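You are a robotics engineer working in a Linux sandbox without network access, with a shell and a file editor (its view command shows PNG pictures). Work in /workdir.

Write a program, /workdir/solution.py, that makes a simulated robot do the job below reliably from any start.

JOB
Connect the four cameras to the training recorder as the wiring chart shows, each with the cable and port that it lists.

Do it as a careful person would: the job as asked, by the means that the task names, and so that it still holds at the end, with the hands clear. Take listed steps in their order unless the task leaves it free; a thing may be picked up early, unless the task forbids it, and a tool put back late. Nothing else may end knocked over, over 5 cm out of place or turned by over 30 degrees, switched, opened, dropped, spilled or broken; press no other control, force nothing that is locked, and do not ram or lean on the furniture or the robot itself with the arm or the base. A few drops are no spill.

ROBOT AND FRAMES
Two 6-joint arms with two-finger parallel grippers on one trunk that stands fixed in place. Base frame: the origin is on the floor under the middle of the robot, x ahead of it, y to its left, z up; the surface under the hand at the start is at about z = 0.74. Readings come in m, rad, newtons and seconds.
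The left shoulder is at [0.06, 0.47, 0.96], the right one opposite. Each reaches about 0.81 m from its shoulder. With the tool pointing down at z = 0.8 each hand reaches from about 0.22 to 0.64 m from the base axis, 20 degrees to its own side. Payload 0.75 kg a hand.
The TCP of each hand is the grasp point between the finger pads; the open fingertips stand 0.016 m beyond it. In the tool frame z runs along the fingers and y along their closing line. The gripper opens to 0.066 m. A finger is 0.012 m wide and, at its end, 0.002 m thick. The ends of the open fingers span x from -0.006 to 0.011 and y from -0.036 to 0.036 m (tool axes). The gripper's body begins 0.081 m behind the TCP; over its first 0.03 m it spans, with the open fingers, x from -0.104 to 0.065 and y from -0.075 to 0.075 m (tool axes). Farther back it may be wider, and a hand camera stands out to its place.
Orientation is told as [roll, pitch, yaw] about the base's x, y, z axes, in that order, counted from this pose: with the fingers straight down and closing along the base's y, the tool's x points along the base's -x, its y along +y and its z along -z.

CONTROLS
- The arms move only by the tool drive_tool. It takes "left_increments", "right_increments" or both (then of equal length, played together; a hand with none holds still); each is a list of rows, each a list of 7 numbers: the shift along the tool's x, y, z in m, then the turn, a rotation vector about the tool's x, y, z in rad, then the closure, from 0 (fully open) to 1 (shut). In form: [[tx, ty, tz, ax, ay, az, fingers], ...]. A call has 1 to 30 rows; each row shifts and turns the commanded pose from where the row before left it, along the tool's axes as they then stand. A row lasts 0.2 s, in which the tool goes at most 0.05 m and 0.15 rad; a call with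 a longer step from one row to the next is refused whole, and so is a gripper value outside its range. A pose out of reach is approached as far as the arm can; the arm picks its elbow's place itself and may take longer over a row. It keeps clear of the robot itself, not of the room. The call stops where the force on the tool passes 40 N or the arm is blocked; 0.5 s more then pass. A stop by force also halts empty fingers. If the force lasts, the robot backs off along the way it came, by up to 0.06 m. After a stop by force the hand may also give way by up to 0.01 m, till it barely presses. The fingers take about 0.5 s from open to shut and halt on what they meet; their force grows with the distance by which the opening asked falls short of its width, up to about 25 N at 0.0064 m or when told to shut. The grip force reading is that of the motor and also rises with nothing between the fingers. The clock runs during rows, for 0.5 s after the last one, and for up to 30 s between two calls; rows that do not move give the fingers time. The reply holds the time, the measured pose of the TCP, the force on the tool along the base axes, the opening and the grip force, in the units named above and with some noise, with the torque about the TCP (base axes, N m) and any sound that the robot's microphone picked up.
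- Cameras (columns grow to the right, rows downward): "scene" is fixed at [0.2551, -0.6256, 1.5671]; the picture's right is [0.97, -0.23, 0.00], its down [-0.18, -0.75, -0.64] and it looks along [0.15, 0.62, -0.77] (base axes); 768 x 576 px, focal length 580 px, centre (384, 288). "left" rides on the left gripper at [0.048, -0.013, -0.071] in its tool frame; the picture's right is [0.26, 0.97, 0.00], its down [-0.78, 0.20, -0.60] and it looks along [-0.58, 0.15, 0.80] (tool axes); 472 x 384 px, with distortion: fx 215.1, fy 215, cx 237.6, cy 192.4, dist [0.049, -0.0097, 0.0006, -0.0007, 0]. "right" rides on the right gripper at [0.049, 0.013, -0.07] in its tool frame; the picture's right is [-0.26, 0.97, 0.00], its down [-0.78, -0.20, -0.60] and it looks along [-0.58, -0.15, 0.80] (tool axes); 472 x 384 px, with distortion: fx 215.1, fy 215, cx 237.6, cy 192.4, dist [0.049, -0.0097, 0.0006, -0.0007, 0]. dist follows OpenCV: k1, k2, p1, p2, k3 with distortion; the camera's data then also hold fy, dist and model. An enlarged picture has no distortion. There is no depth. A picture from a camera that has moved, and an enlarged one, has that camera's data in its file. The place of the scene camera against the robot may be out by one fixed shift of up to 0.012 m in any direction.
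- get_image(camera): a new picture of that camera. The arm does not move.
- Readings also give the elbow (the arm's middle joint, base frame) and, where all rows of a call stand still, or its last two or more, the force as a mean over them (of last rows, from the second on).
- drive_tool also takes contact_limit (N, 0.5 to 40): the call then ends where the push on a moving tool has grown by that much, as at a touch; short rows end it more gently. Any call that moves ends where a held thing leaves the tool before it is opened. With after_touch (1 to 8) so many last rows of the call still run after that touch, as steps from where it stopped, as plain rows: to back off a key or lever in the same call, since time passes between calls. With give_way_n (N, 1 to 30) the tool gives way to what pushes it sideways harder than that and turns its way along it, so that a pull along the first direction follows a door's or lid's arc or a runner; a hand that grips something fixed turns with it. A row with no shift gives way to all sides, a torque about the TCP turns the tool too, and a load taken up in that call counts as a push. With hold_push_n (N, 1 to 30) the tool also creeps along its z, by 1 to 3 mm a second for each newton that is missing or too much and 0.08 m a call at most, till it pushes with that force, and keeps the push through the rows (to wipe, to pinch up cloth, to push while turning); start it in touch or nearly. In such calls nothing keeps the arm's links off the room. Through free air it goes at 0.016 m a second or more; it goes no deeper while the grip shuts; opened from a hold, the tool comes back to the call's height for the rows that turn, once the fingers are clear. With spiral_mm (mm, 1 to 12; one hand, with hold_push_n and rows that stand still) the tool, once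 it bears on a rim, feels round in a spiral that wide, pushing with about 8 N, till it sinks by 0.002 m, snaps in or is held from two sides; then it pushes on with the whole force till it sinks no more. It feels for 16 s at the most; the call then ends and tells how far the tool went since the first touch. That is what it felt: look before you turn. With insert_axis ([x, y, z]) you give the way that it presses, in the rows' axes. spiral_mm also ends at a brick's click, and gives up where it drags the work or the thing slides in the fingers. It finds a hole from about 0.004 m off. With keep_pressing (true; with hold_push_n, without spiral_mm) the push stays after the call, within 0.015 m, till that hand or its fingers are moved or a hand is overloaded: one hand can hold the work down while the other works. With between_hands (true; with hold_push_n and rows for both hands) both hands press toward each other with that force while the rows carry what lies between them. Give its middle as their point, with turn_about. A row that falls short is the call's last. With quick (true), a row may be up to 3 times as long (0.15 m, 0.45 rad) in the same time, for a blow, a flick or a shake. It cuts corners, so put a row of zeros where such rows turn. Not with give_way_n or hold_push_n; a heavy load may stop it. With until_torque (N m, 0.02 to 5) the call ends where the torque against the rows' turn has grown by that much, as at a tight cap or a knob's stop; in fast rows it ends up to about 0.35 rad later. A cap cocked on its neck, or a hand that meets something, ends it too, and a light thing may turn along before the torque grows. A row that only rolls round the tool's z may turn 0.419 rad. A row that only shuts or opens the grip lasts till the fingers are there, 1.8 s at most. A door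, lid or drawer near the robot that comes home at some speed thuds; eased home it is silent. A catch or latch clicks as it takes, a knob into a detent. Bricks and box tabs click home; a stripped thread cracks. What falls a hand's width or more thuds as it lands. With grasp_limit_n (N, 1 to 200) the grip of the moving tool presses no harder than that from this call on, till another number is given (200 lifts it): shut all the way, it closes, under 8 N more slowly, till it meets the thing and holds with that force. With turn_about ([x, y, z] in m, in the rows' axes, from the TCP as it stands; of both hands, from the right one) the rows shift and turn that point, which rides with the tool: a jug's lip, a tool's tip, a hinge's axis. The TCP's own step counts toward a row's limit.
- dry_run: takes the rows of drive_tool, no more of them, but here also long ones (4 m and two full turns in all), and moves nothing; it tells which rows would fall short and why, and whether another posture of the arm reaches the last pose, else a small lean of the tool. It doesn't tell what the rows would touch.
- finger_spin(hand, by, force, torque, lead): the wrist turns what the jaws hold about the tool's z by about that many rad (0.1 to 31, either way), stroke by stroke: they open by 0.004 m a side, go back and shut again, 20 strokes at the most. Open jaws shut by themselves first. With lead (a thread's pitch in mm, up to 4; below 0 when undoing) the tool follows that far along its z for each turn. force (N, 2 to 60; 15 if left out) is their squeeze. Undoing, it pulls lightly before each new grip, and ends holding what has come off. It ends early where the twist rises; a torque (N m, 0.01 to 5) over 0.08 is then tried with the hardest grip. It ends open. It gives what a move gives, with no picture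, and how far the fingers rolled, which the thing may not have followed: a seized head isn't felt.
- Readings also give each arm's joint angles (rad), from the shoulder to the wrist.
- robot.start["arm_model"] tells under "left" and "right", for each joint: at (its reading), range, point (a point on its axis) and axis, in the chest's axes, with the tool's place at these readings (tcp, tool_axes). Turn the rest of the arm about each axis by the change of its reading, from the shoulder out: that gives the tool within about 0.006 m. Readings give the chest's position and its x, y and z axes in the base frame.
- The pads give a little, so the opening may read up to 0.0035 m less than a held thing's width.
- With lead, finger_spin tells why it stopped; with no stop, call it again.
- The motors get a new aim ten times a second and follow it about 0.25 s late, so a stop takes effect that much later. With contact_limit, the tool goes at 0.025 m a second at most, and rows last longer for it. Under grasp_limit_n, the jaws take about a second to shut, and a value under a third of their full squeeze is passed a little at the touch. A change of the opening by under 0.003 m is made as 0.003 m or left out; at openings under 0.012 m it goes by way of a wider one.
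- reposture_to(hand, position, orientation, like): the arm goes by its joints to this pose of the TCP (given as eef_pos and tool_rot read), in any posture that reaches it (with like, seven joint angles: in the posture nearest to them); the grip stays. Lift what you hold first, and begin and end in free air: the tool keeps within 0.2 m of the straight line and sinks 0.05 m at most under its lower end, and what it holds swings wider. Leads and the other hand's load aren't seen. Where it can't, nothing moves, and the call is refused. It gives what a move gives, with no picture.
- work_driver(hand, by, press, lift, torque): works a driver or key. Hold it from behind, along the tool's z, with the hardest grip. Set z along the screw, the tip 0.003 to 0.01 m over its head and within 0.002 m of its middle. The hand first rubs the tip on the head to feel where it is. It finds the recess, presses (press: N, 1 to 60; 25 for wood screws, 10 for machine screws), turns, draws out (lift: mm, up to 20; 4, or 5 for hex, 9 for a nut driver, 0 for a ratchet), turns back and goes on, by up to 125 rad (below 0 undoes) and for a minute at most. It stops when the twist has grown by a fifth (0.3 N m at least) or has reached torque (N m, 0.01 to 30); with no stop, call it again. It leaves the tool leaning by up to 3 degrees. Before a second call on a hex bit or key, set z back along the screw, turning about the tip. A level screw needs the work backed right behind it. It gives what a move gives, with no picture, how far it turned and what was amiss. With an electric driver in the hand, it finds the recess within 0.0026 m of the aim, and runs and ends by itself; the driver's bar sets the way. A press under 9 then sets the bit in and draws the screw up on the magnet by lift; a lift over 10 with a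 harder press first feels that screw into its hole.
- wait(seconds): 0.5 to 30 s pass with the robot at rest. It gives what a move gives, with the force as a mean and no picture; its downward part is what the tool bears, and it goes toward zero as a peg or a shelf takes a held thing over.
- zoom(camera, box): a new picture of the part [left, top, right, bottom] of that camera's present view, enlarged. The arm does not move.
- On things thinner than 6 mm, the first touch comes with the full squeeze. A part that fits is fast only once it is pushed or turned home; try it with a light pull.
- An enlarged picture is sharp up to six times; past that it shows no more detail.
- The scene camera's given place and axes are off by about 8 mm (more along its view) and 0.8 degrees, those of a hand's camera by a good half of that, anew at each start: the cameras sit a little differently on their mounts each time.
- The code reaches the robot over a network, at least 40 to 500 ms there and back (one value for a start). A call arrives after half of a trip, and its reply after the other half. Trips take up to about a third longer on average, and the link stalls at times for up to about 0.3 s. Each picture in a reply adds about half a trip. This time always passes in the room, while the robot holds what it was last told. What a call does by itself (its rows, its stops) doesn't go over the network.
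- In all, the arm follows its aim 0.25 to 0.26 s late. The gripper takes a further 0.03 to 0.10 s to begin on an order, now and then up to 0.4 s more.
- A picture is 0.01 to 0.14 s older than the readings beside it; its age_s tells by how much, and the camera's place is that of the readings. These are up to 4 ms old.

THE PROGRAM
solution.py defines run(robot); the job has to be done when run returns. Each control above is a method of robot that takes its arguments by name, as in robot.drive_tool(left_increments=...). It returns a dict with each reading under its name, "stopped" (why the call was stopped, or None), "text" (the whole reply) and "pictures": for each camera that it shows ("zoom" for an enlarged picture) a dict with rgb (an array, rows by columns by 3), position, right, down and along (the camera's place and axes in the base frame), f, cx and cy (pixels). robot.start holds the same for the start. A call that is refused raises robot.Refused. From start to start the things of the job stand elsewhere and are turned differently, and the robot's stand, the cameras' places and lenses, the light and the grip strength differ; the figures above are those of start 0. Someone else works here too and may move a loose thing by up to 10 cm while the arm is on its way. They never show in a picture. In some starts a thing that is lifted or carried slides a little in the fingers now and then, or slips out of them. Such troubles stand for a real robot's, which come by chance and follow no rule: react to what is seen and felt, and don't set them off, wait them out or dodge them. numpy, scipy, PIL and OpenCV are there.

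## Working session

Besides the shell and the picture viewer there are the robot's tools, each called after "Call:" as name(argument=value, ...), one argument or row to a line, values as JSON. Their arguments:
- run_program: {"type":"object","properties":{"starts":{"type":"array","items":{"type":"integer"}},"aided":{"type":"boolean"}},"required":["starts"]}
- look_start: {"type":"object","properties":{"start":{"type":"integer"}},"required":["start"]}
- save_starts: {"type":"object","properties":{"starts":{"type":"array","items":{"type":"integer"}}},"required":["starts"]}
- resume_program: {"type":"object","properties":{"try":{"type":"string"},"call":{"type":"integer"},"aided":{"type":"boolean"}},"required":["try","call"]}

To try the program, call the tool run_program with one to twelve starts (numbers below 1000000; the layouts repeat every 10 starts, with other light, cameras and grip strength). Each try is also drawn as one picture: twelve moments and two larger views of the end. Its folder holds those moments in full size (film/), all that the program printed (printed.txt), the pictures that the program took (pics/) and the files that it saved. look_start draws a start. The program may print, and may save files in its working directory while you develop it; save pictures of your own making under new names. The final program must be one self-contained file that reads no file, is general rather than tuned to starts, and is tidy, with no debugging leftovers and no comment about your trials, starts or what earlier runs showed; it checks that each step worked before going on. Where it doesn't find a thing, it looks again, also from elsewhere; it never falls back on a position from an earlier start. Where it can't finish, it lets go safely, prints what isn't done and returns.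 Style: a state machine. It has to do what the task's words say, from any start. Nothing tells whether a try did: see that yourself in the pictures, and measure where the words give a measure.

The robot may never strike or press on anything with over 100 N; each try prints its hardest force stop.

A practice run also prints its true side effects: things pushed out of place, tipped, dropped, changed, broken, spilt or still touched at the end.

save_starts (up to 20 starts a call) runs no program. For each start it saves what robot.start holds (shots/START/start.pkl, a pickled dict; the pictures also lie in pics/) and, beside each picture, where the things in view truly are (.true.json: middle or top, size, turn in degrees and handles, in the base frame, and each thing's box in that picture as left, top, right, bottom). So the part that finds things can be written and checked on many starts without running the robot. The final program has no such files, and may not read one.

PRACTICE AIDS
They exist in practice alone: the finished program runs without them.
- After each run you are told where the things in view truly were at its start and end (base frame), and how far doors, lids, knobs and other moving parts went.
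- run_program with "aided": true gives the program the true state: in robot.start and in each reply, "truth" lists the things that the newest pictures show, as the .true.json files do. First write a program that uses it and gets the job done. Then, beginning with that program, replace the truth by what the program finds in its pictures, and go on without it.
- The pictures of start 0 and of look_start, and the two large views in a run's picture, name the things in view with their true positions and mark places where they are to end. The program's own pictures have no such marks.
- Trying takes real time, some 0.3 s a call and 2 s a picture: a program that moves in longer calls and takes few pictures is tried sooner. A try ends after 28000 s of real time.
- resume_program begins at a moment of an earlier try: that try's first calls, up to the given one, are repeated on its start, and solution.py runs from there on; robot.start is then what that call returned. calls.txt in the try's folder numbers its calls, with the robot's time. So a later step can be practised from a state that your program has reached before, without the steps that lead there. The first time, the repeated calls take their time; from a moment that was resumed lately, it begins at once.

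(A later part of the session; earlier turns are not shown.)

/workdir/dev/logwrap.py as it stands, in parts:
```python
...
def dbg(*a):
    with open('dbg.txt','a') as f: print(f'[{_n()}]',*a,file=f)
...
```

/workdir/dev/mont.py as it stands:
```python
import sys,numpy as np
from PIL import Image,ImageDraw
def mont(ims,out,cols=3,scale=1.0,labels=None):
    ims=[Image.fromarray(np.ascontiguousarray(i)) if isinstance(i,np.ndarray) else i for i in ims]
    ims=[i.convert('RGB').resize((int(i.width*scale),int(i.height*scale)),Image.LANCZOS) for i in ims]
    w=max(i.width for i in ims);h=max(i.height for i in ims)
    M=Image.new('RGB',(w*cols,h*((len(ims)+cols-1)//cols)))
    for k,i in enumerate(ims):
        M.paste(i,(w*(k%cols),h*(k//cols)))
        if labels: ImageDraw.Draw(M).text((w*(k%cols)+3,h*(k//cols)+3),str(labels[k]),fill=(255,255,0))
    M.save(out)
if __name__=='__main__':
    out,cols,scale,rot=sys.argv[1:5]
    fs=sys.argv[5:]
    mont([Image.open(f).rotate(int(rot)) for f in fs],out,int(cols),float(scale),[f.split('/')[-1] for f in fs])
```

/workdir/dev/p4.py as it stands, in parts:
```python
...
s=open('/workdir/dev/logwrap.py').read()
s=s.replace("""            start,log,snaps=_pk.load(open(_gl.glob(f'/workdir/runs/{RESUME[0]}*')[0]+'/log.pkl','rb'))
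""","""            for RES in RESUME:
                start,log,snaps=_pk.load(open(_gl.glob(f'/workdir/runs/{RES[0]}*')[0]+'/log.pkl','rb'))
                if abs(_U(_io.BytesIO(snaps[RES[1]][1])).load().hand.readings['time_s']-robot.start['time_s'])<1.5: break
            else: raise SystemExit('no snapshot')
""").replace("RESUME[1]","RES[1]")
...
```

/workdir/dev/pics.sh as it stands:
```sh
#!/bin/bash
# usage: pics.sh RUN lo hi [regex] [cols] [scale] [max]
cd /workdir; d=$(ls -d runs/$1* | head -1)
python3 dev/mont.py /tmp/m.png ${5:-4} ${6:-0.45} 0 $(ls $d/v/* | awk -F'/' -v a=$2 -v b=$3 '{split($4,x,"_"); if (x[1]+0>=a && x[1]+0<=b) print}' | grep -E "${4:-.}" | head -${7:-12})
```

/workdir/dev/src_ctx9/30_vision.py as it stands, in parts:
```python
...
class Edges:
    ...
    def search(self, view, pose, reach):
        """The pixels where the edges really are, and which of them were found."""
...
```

View /tmp/m.png

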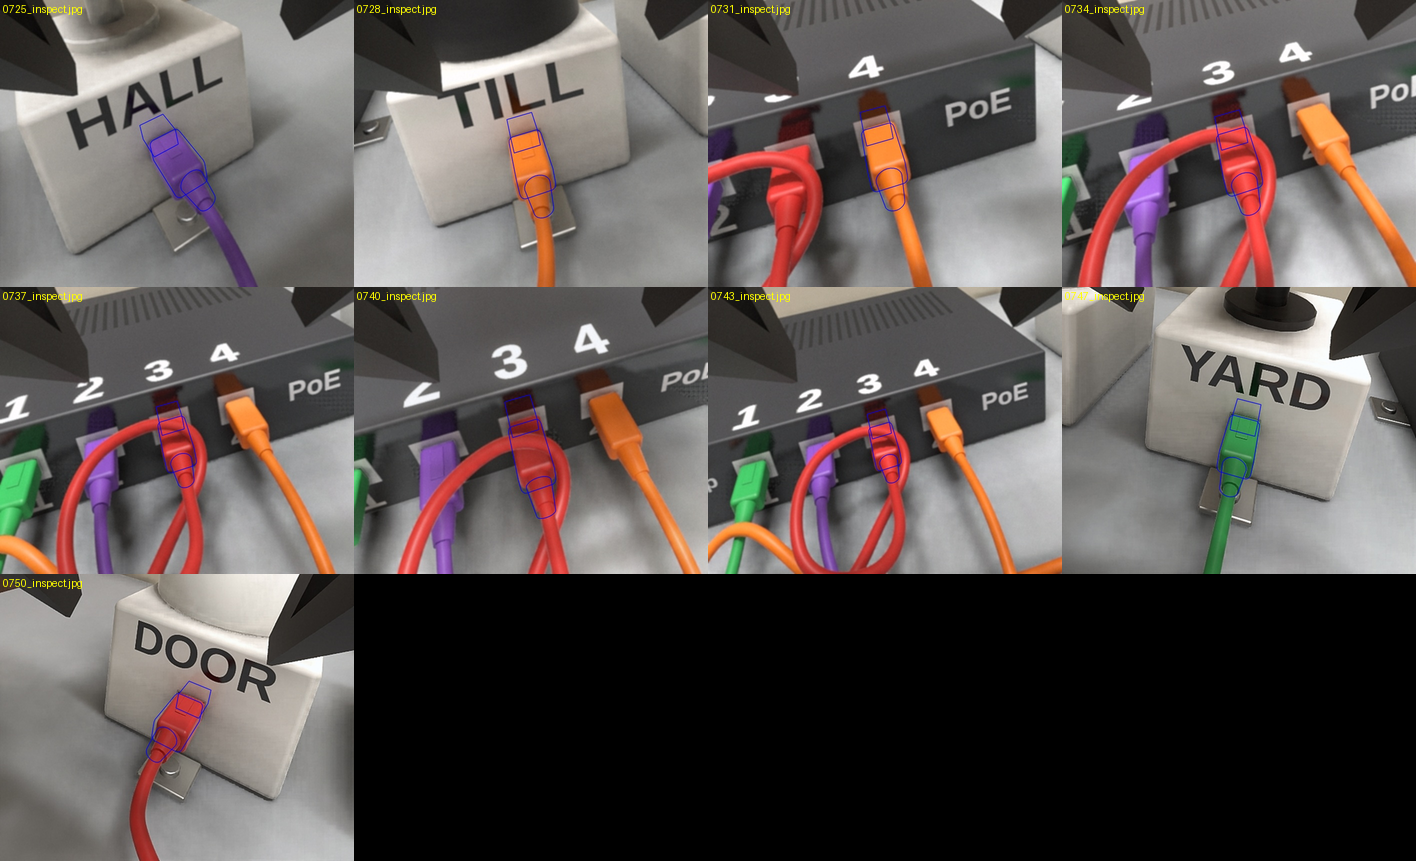

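```bash
cd /workdir && for s in 130 134 133 137; do echo == $s; grep -h "shove\|snap\|pressed\|## home" runs/045_start$s/dbg.txt | awk '/shove/{a=a" "$3":"$4$5; next} /snap/{a=a" SNAP"; next} /pressed/{p=$3$4; next} {print substr($0,1,90), "|", a, "| p", p; a=""}' | sed 's/\[ */[/g' | cut -c1-230; done
```

```text
== 130
[86] ## home the red cable's camera [13.3 -0.4  0.4] face 0.1 |  5:[6.8 6:[9.2 SNAP 7:[12.1-0.1 | p [13.3-0.4
[121] ## home the purple cable's camera [11.9  0.   0.6] face 0.3 |  5:[5.60.1 6:[7.40.1 7:[9.20.1 8:[11.40.2 SNAP 9:[11.8-0.2 | p [12.2-0.2
[178] ## home the green cable's camera [14.2 -0.3 -0.2] face 0.5 |  5:[7.3 6:[9.1 7:[10.8-0.1 8:[12.1-0.4 SNAP 12:[14.4-0.1 | p [14.4-0.2
[236] ## home the orange cable's camera [13.5 -0.2  0.9] face 0.2 |  5:[6.8 6:[8.4 7:[11.30.1 SNAP 8:[13.6-0.4 | p [13.5-0.3
[293] ## home the orange cable's recorder port [11.8  0.4  0.7] face 0.4 |  5:[4.80.4 6:[7.40.2 7:[8.10.4 11:[10.60.3 SNAP 12:[11.90.2 | p [12.0.3
[327] ## home the purple cable's recorder port [14.   0.2  1.1] face 0.4 |  5:[6.90.2 6:[7.80.4 10:[9.20.1 SNAP 14:[13.50.3 | p [14.30.2
[385] ## home the red cable's recorder port [13.3  0.4  0.6] face 0.0 |  5:[6.9 6:[8.20.3 10:[11.3-0.1 SNAP 11:[13.40.1 | p [13.50.1
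[456] ## home the green cable's recorder port [15.1 -0.1 -0.3] face 1.5 |  5:[7.1 6:[9.6 7:[10.10.1 SNAP 11:[14.0.1 | p [15.30.1
== 134
[90] ## home the purple cable's camera [14.1 -0.1  0.2] face 0.8 |  5:[6.7 6:[8.1 10:[10.5-0.1 SNAP 11:[12.50.2 | p [13.6-0.
[126] ## home the red cable's camera [13.7 -0.3 -0.2] face 0.2 |  5:[4.4 6:[6.5 7:[7.7 11:[9.1 SNAP 15:[13.6-0.4 | p [13.8-0.3
[231] ## home the orange cable's camera [14.   0.2  0.6] face 0.5 |  5:[7.50.4 6:[9.60.3 7:[11.60.2 SNAP 8:[13.60.3 | p [14.10.4
[291] ## home the green cable's camera [13.9 -0.2 -0. ] face 0.7 |  5:[6.2 6:[8.6 7:[10.8-0.3 SNAP 8:[13.1-0.1 | p [14.1-0.2
[473] ## home the orange cable's recorder port [12.8  0.1  0.3] face 1.3 |  5:[7.50.5 6:[8.40.8 10:[11.10.6 SNAP 11:[13.0.6 | p [13.0.5
[507] ## home the red cable's recorder port [13.6 -0.3  0.5] face 0.3 |  5:[7. 6:[8.3 10:[9.7 SNAP 14:[13.8-0.2 | p [13.9-0.2
[567] ## home the green cable's recorder port [14.3  0.   0. ] face 0.9 |  5:[8. 6:[9.8 7:[12.1-0. SNAP 8:[14.30. | p [14.40.
[605] ## home the purple cable's recorder port [15.3  0.3 -0.5] face 2.3 |  5:[7.1 6:[9.7 7:[10.70.3 SNAP 11:[15.0.4 | p [15.70.3
== 133
[93] ## home the purple cable's camera [13.9 -0.1 -0.1] face 0.8 |  5:[6.5 6:[8.4 7:[10.7-0.1 SNAP 8:[12.7-0.1 | p [14.-0.
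[126] ## home the red cable's camera [13.6  0.  -0.3] face -0.1 |  5:[7. 6:[8.9 SNAP 7:[12.8-0.2 | p [13.6-0.1
[184] ## home the green cable's camera [13.8  0.3  0.1] face 0.3 |  5:[6.30.2 6:[9.3 7:[10.3-0. SNAP 11:[13.50.1 | p [14.0.2
[273] ## home the orange cable's camera [14.4 -0.  -0.2] face 0.8 |  5:[8. 6:[9.3 10:[12.0. SNAP 11:[14.50.1 | p [14.6-0.
[306] ## home the green cable's recorder port [13.4 -0.5  0.1] face 0.5 |  5:[7.1 6:[9.2 SNAP 7:[11.2-0.5 | p [13.5-0.5
[500] ## home the orange cable's recorder port [15.7 -0.2 -0.7] face 2.7 |  5:[7.2 6:[10.-0. 7:[10.90. 11:[13.50.2 SNAP 12:[15.8-0.2 | p [15.8-0.
== 137
[89] ## home the red cable's camera [14.3  0.9 -0.7] face 0.9 |  5:[7.9 6:[10.50.9 7:[12.10.9 SNAP 8:[14.51. | p [14.40.9
[125] ## home the purple cable's camera [14.3 -0.7 -0.2] face 0.6 |  5:[7. 6:[8.5 10:[9.6 SNAP 14:[14.2-0.8 | p [14.5-0.7
[180] ## home the green cable's camera [15.2  0.6 -0.8] face 1.5 |  5:[8.9 6:[10.70.5 7:[11.90.5 SNAP 11:[15.20.6 | p [15.20.6
[239] ## home the orange cable's camera [13.9 -0.7  0.4] face 0.5 |  5:[5.3 6:[7.3 7:[9.2 8:[9.6 SNAP 12:[13.4-0.6 | p [14.2-0.9
[277] ## home the green cable's recorder port [15.8  1.2 -1.2] face 2.3 |  5:[6.9 6:[10.40.9 7:[11.61. SNAP 11:[16.11.4 | p [16.11.3
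[335] ## home the orange cable's recorder port [14.9 -0.5 -0.6] face 1.2 |  5:[7.8 6:[8.8 10:[11.7-0.7 11:[12.8-0.7 SNAP 15:[15.2-0.7 | p [15.-0.7
[372] ## home the red cable's recorder port [14.3  0.7 -0.1] face 0.9 |  5:[6.2 6:[8.4 7:[9.2 11:[11.20.7 SNAP 12:[14.31.1 | p [14.51.
[410] ## home the purple cable's recorder port [15.4 -0.6  0.5] face 1.9 |  5:[6.4 6:[8.9 7:[9.3 11:[10.-0.8 15:[12.7-1.1 SNAP 16:[15.7-1. | p [15.7-0.9
```

```bash
cd /workdir && dev/pics.sh 045_start133 1 530 'survey' 5 0.4 25
```

```text
(no output)
```

View /tmp/m.png

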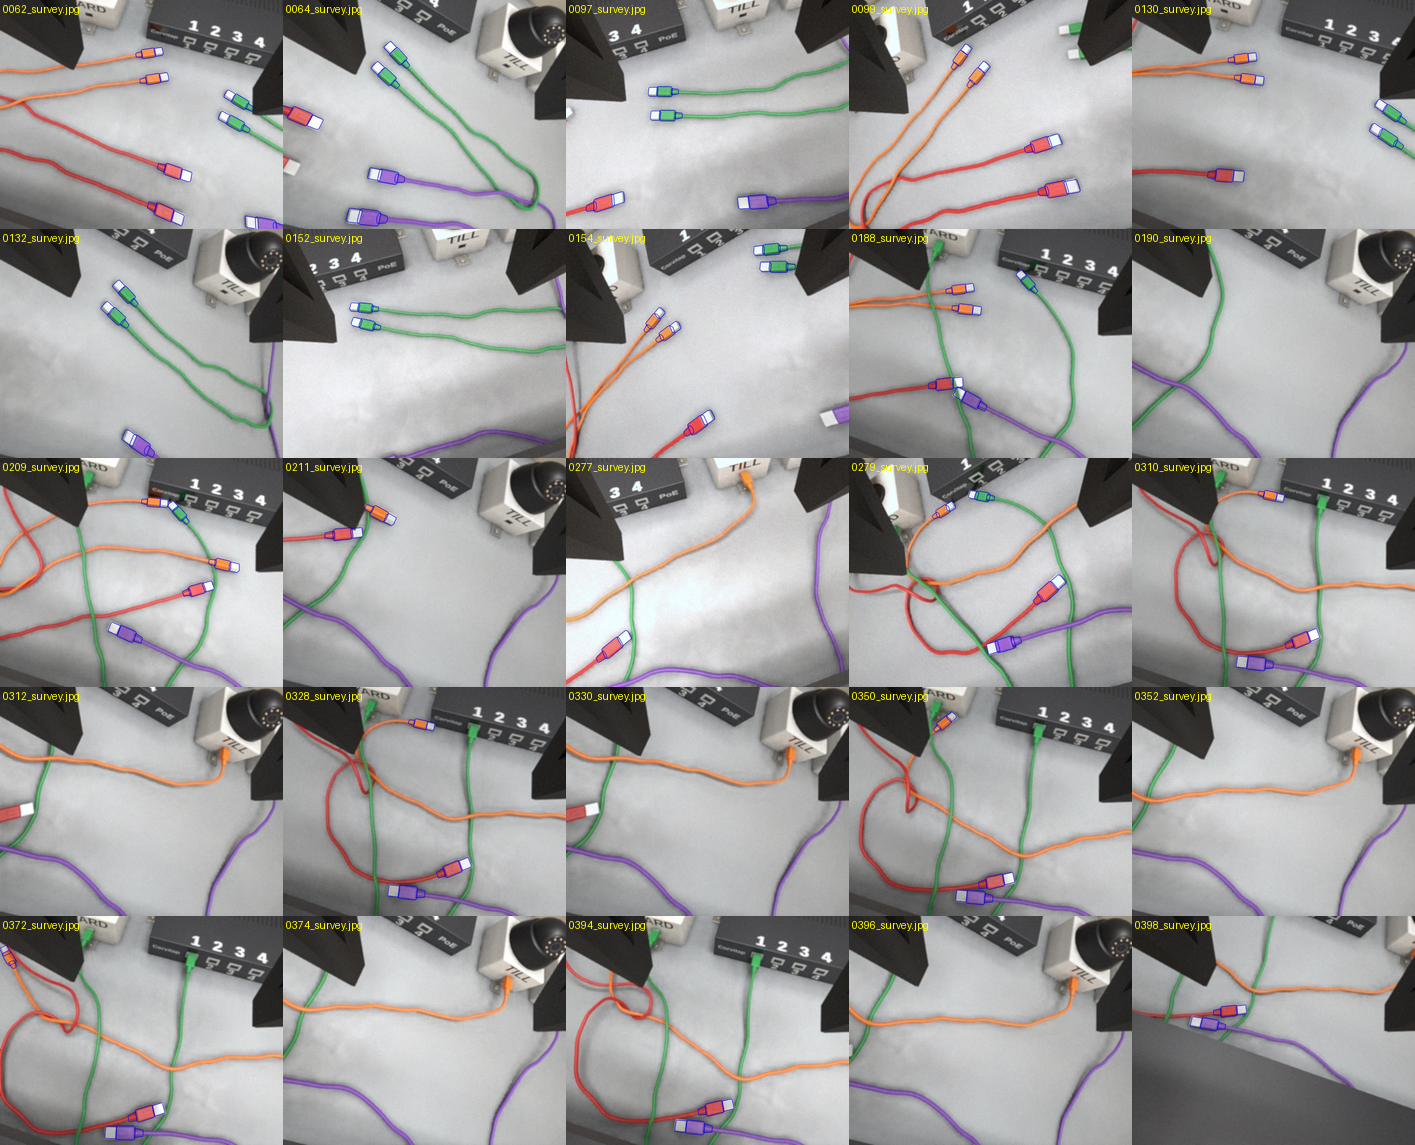

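```bash
cd /workdir && awk -F'[][]' '$2>=505 && $2<=725' runs/045_start133/dbg.txt | grep -v "reconciled\|lean\|-- \|opening\|survey" | cut -c1-150 | head -90; dev/pics.sh 045_start133 505 730 'hover|held' 5 0.4 25
```

```text
[506] ## pick the red cable's recorder port right (25, 0, 0) direct25 [ 0.333 -0.138] -108 132.9
[508] hover [(0, 'roll', 79)]
[508] grasp the red cable's recorder port (25, 0, -9) [ 334.5 -140.3  745.5] ypr [-108.    0.    0.]
[510] lying 128 0.98 [ 335.7 -139.5  745.7] ypr [-108.     3.9   91. ]
[512] lying 178 0.98 [ 336.2 -139.3  746.4] ypr [-108.1    4.1   90.4]
[515] down [ 1.  -0.2  0.2  1.3  1.2  1.8]
[517] width 0.01
[519] held 120 0.86 [-2.3  0.   1.9] ypr [  0.4  -1.9 -89.5] w 0.01
[519] ## lay down  [270.   80.  745.5] ypr [90.  0.  0.]
[522] ## let go
[531] ## pick the red cable's recorder port left (25, 0, 0) relay0 [ 0.333 -0.018] 16 10.2
[533] hover [(0.7, 'roll', -45)]
[533] grasp the red cable's recorder port (21, 0, -26) [338.  -22.1 745.5] ypr [16.  0.  0.]
[535] lying 115 0.77 [334.5 -23.7 752.6] ypr [ 14.1  -4.8 -52.6]
[537] lying 157 0.98 [334.9 -23.4 753.5] ypr [ 16.5 -11.2 -56.9]
[539] down [ 0.4 -0.   0.6  2.3  0.3 -0.8]
[541] width 0.0164
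[543] held 75 0.37 [ 5.1 -0.7  1.7] ypr [ -1.   -1.  -12.4] w 0.0164
[543] held 192 0.86 [ 6.3 -0.2  2. ] ypr [ -0.7  -8.9 -30.4] w 0.0164
[543] ## regrip
[543] ## lay down  [335.1  96.6 745.5] ypr [16.5  0.   0. ]
[547] slid [-2.9  2.7  2.3 -0.7 -0.2  0. ] 0.0175
[549] width 0.0164
[551] held 48 0.28 [-1.6 -1.3  6.2] ypr [-0.5 12.4 -4.1] w 0.0164
[551] held 67 0.32 [3.9 1.4 0.3] ypr [ 3.2  4.4 45.9] w 0.0164
[551] ## regrip
[551] ## lay down  [333.7  95.6 745.5] ypr [16.5  0.   0. ]
[555] slid [-0.7 -0.  -0.5 -0.   0.   0.1] 0.0172
[557] width 0.0164
[559] held 41 0.24 [-1.5 -1.2  6.2] ypr [-0.4 12.6 -5.4] w 0.0164
[559] held 63 0.31 [1.9 0.2 3.1] ypr [  1.3   5.1 -33.8] w 0.0164
[559] ## lay down  [350.  140.  745.5] ypr [30.  0.  0.]
[561] ## let go
[569] ## pick the red cable's recorder port left (-5, 0, -35) direct40 [0.335 0.02 ] 28 11.1
[571] hover [(0, 'roll', 0)]
[571] ## pick the red cable's recorder port left (25, 0, 0) direct25 [0.343 0.02 ] 24 3.6
[573] hover [(0.8, 'roll', 9)]
[574] ## pick the red cable's recorder port right (32, 0, 9) direct32 [0.337 0.027] 32 3.3
[576] hover [(0.6, 'roll', -51)]
[576] ## tug the red cable's recorder port right 1 (8, 0, 0) [0.343 0.03 ] [316.4  13.3 745.5] ypr [36.  0.  0.] 13.4
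[583] tug width 0.0059 23.0 [ 0.7 -1.9 -0.5  4.8  3.8 -1.9]
[586] ## lay down  [270.  140.  745.5] ypr [90.  0.  0.]
[588] ## let go
[596] ## pick the red cable's recorder port right (25, 42, -35) direct25 [0.268 0.072] 112 10.1
[598] hover [(0.4, 'roll', 76)]
[598] ## pick the red cable's recorder port right (25, 0, -9) relay0 [0.265 0.087] 116 15.7
[600] hover [(1.1, 'roll', -81)]
[600] grasp the red cable's recorder port (25, 0, 9) [270.7  77.4 745.5] ypr [112.   0.   0.]
[602] lying 99 0.63 [270.7  66.9 758.5] ypr [113.7  -9.9  80.1]
[604] lying 162 0.88 [271.4  64.8 759.9] ypr [115.8 -13.4  97.2]
[606] down [-0.2 -0.1 -0.9  5.5  2.2 -4. ]
[608] width 0.01
[610] held 86 0.91 [ 1.1 -0.1 -4.8] ypr [ -0.8  13.5 -92.4] w 0.01
[610] ## lay down  [270.   20.  745.5] ypr [105.   0.   0.]
[612] ## let go
[620] ## pick the red cable's recorder port right (25, 0, 0) relay0 [0.309 0.025] 80 17.5
[622] hover [(1.3, 'roll', 30)]
[622] grasp the red cable's recorder port (32, 0, 17) [316.1  30.7 745.5] ypr [80.  0.  0.]
[624] lying 162 0.96 [311.9  21.1 760.1] ypr [ 83.  -20.6 -50.6]
[626] lying 177 0.95 [312.5  20.1 760.1] ypr [ 82.9 -19.5 -52.2]
[628] down [ 0.3  0.1 -0.   2.1 -5.6 -5.8]
[630] width 0.0101
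[632] held 20 0.18 [-0.4  1.  -0.3] ypr [  2.2   0.1 -89.1] w 0.0101
[632] held 35 0.23 [-4.5 -4.3  0.6] ypr [-31.6  -1.3 -92.8] w 0.0101
[632] ## lay down  [270.    0.  745.5] ypr [105.   0.   0.]
[634] ## let go
[643] ## tug the red cable's recorder port left 1 (8, 0, 0) [0.309 0.027] [301.2  -3.7 745.5] ypr [72.  0.  0.] 21.9
[651] tug width 0.0053 23.0 [-0.6 -1.1 -0.5  4.6 -2.1 -0.1]
[654] ## lay down  [350.  220.  745.5] ypr [60.  0.  0.]
[656] ## let go
[665] ## pick the red cable's recorder port right (21, 15, -44) direct21 [0.266 0.025] 152 9.0
[668] hover [(1.6, 'roll', 87)]
[668] ## tug the red cable's recorder port right 1 (8, 0, 0) [0.257 0.056] [285.7  42.9 745.5] ypr [168.   0.   0.] 25.2
[671] ## let go
[677] ## pick the red cable's recorder port right (25, 0, 0) relay0 [0.27  0.037] 148 22.9
[679] hover [(0.2, 'roll', 79)]
[679] grasp the red cable's recorder port (25, 0, -9) [256.5  41.9 745.5] ypr [148.   0.   0.]
[681] lying 162 0.94 [267.6  33.  761.3] ypr [151.7  -9.8  82.7]
[683] lying 157 0.95 [268.2  32.1 761.4] ypr [151.6  -9.5  81.9]
[685] down [-0.   0.1  0.7 -0.1 -1.7  2.4]
[687] width 0.0101
[689] held 26 0.21 [-1.   1.3 -0.1] ypr [ 5.2 -0.9 94.1] w 0.01
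[689] held 38 0.27 [ 5.8 -3.7 -0.3] ypr [ 3.5 -4.  84.8] w 0.01
[689] ## lay down  [350.  160.  745.5] ypr [90.  0.  0.]
[691] ## let go
[699] ## pick the red cable's recorder port right (25, 0, -9) relay0 [0.3   0.057] 124 23.1
[701] hover [(0.8, 'roll', 49)]
[701] ## pick the red cable's recorder port right (40, -15, 26) direct40 [0.297 0.068] 124 13.4
[703] hover [(1.4, 'roll', 57)]
[704] ## pick the red cable's recorder port left (21, 0, 44) direct21 [0.281 0.073] 136 18.3
```

View /tmp/m.png

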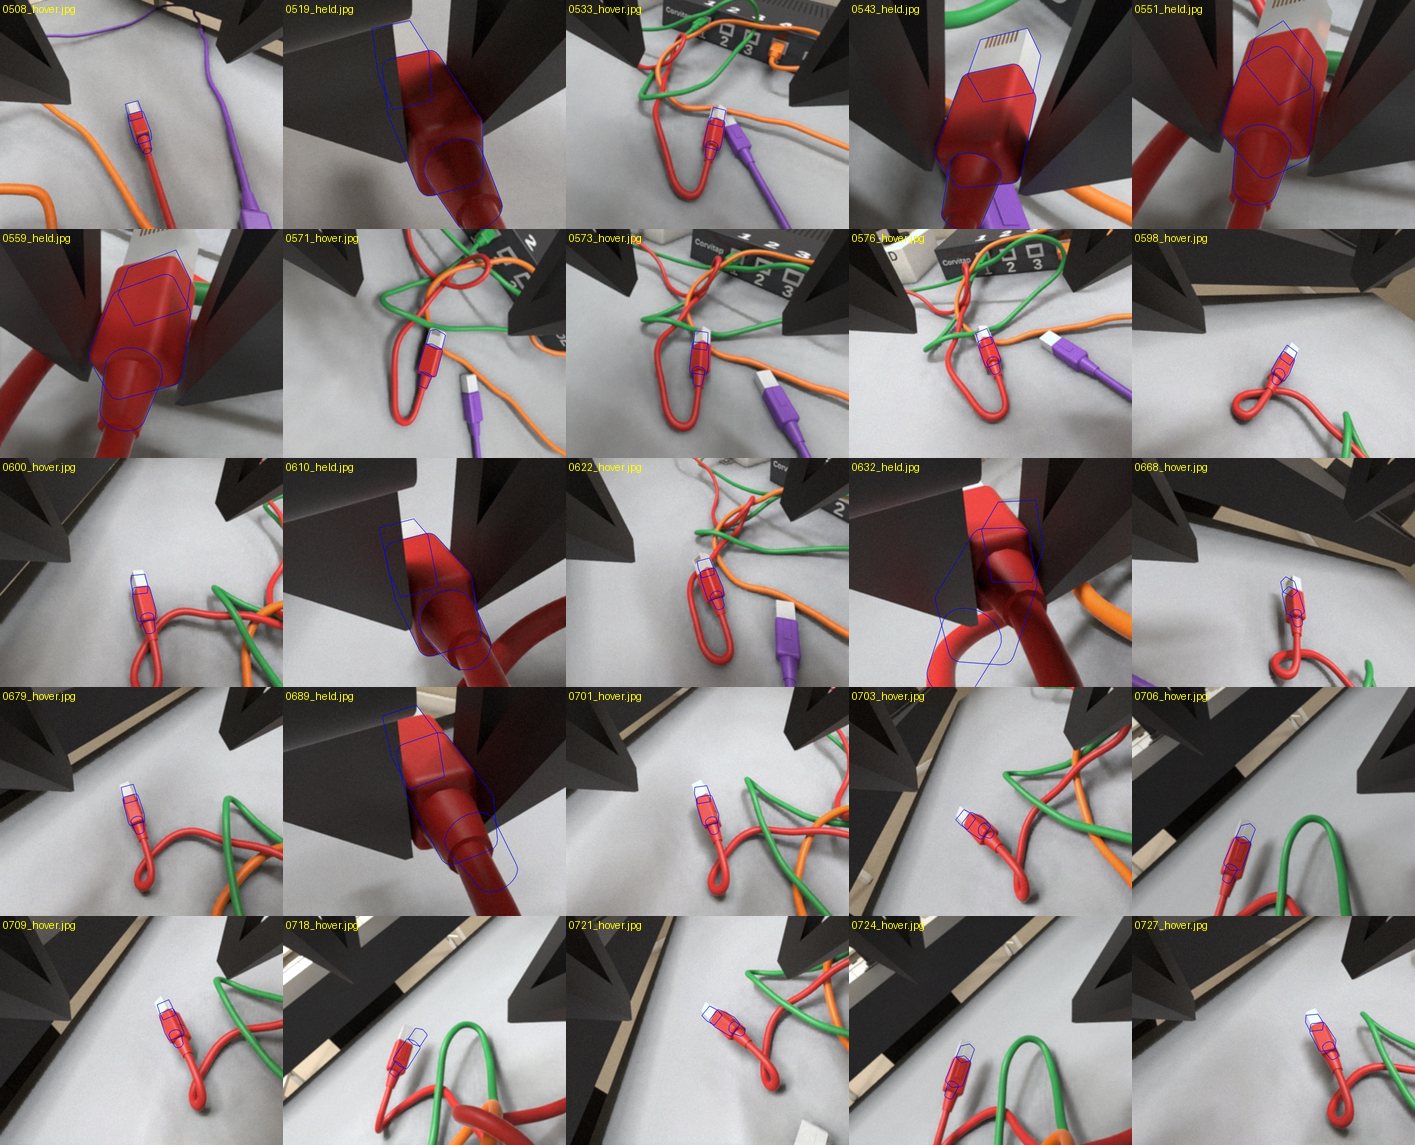

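```bash
cd /workdir && cat > dev/rolls.py <<'E'
import re,glob,sys,numpy as np
for d in sorted(sum((glob.glob(f'runs/{r}_*') for r in sys.argv[1:]),[])):
    L=[l.strip() for l in open(d+'/dbg.txt')]; out=[]
    for i,l in enumerate(L):
        m=re.match(r"\[(\d+)\] grasp the (\w+) cable's (\w)\w+.* \((.*?)\) ",l)
        if not m: continue
        seg=[]
        for k in L[i+1:i+60]:
            if re.search(r'\] grasp |-- survey',k): break
            seg.append(k)
        ly=[s for s in seg if '] lying' in s]
        if not ly: continue
        a,b=[np.array(x.split(),float) for x in re.findall(r'\[([^\]]*)\]',ly[-1])[-2:]]
        r=(b[2]+90)%180-90
        w=[s.split()[-1] for s in seg if '] width' in s]
        res='HOME' if any('## home' in s for s in seg) else 'RG' if any('regrip' in s for s in seg) else 'lay' if any('lay down' in s for s in seg) else 'x'
        if abs(r)>40 or a[2]>754: out.append(f"   {m[1]} {m[2]}{m[3]} grip({m[4]}) z{a[2]-745.5:.0f} pitch{b[1]:.0f} roll{r:.0f} w{w} {res}")
    if out: print(d); print('\n'.join(out))
E
python3 dev/rolls.py 037 038 039 045 | cut -c1-140 | head -90
```

```text
runs/038_start111
   476 greenc grip(21, 0, 0) z2 pitch12 roll-67 w['0.01'] RG
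   502 greenc grip(21, 30, -26) z2 pitch1 roll-46 w['0.013'] HOME
   560 greenr grip(25, 0, -26) z6 pitch18 roll-44 w['0.0128', '0.0128', '0.0128'] RG
runs/038_start114
   272 orangec grip(25, 0, -26) z1 pitch1 roll-54 w['0.013'] HOME
   332 oranger grip(40, 0, 9) z4 pitch-2 roll-60 w['0.01'] RG
   404 oranger grip(21, 30, -44) z14 pitch-10 roll-58 w['0.013', '0.013', '0.013'] RG
runs/038_start118
   549 oranger grip(40, 15, 0) z20 pitch-7 roll86 w[] x
runs/038_start119
   282 redr grip(25, 0, 17) z2 pitch-2 roll-89 w['0.0099'] lay
   305 redr grip(32, 15, -26) z3 pitch10 roll-49 w['0.0129'] HOME
   665 oranger grip(25, 0, 9) z33 pitch-11 roll15 w['0.0129'] HOME
runs/039_start124
   201 orangec grip(25, 0, -26) z5 pitch-2 roll-46 w['0.0131'] HOME
   340 oranger grip(32, -15, 0) z3 pitch-1 roll-62 w['0.0099'] RG
   409 oranger grip(25, 0, -9) z4 pitch-2 roll-51 w['0.0163', '0.0163', '0.0163'] RG
   450 oranger grip(32, 30, -35) z3 pitch-0 roll-60 w['0.0129', '0.0129'] HOME
runs/039_start129
   488 oranger grip(21, 0, 35) z2 pitch12 roll42 w['0.0128'] HOME
   611 redr grip(32, 15, 0) z15 pitch-2 roll13 w[] x
   639 redr grip(25, 0, 0) z10 pitch-2 roll16 w[] x
runs/045_start131
   517 greenr grip(25, 0, 0) z7 pitch-19 roll-61 w['0.0099'] RG
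runs/045_start133
   404 oranger grip(40, 0, 0) z5 pitch6 roll83 w['0.0131'] RG
   508 redr grip(25, 0, -9) z1 pitch4 roll-90 w['0.01'] lay
   533 redr grip(21, 0, -26) z8 pitch-11 roll-57 w['0.0164', '0.0164', '0.0164'] RG
   600 redr grip(25, 0, 9) z14 pitch-13 roll-83 w['0.01'] lay
   622 redr grip(32, 0, 17) z15 pitch-20 roll-52 w['0.0101'] RG
   679 redr grip(25, 0, -9) z16 pitch-10 roll82 w['0.0101'] lay
   792 redr grip(25, 0, -9) z19 pitch-7 roll74 w['0.0101'] lay
   849 redr grip(25, 0, -9) z28 pitch13 roll76 w['0.01'] lay
   964 redr grip(25, 15, -35) z18 pitch-2 roll40 w[] x
   1141 redr grip(17, 15, 44) z10 pitch0 roll0 w[] x
runs/045_start134
   204 orangec grip(25, 0, -26) z4 pitch-1 roll-48 w['0.013'] HOME
   327 oranger grip(32, 0, 0) z3 pitch-0 roll-62 w['0.0098'] RG
   416 oranger grip(25, -15, 0) z3 pitch0 roll-57 w['0.0098'] RG
   439 oranger grip(32, 30, -35) z4 pitch-3 roll-54 w['0.0128', '0.0128'] HOME
runs/045_start136
   486 oranger grip(25, 30, 17) z11 pitch20 roll3 w['0.0129'] RG
runs/045_start139
   389 purpler grip(21, 0, -9) z16 pitch-10 roll-13 w['0.0129'] HOME
```

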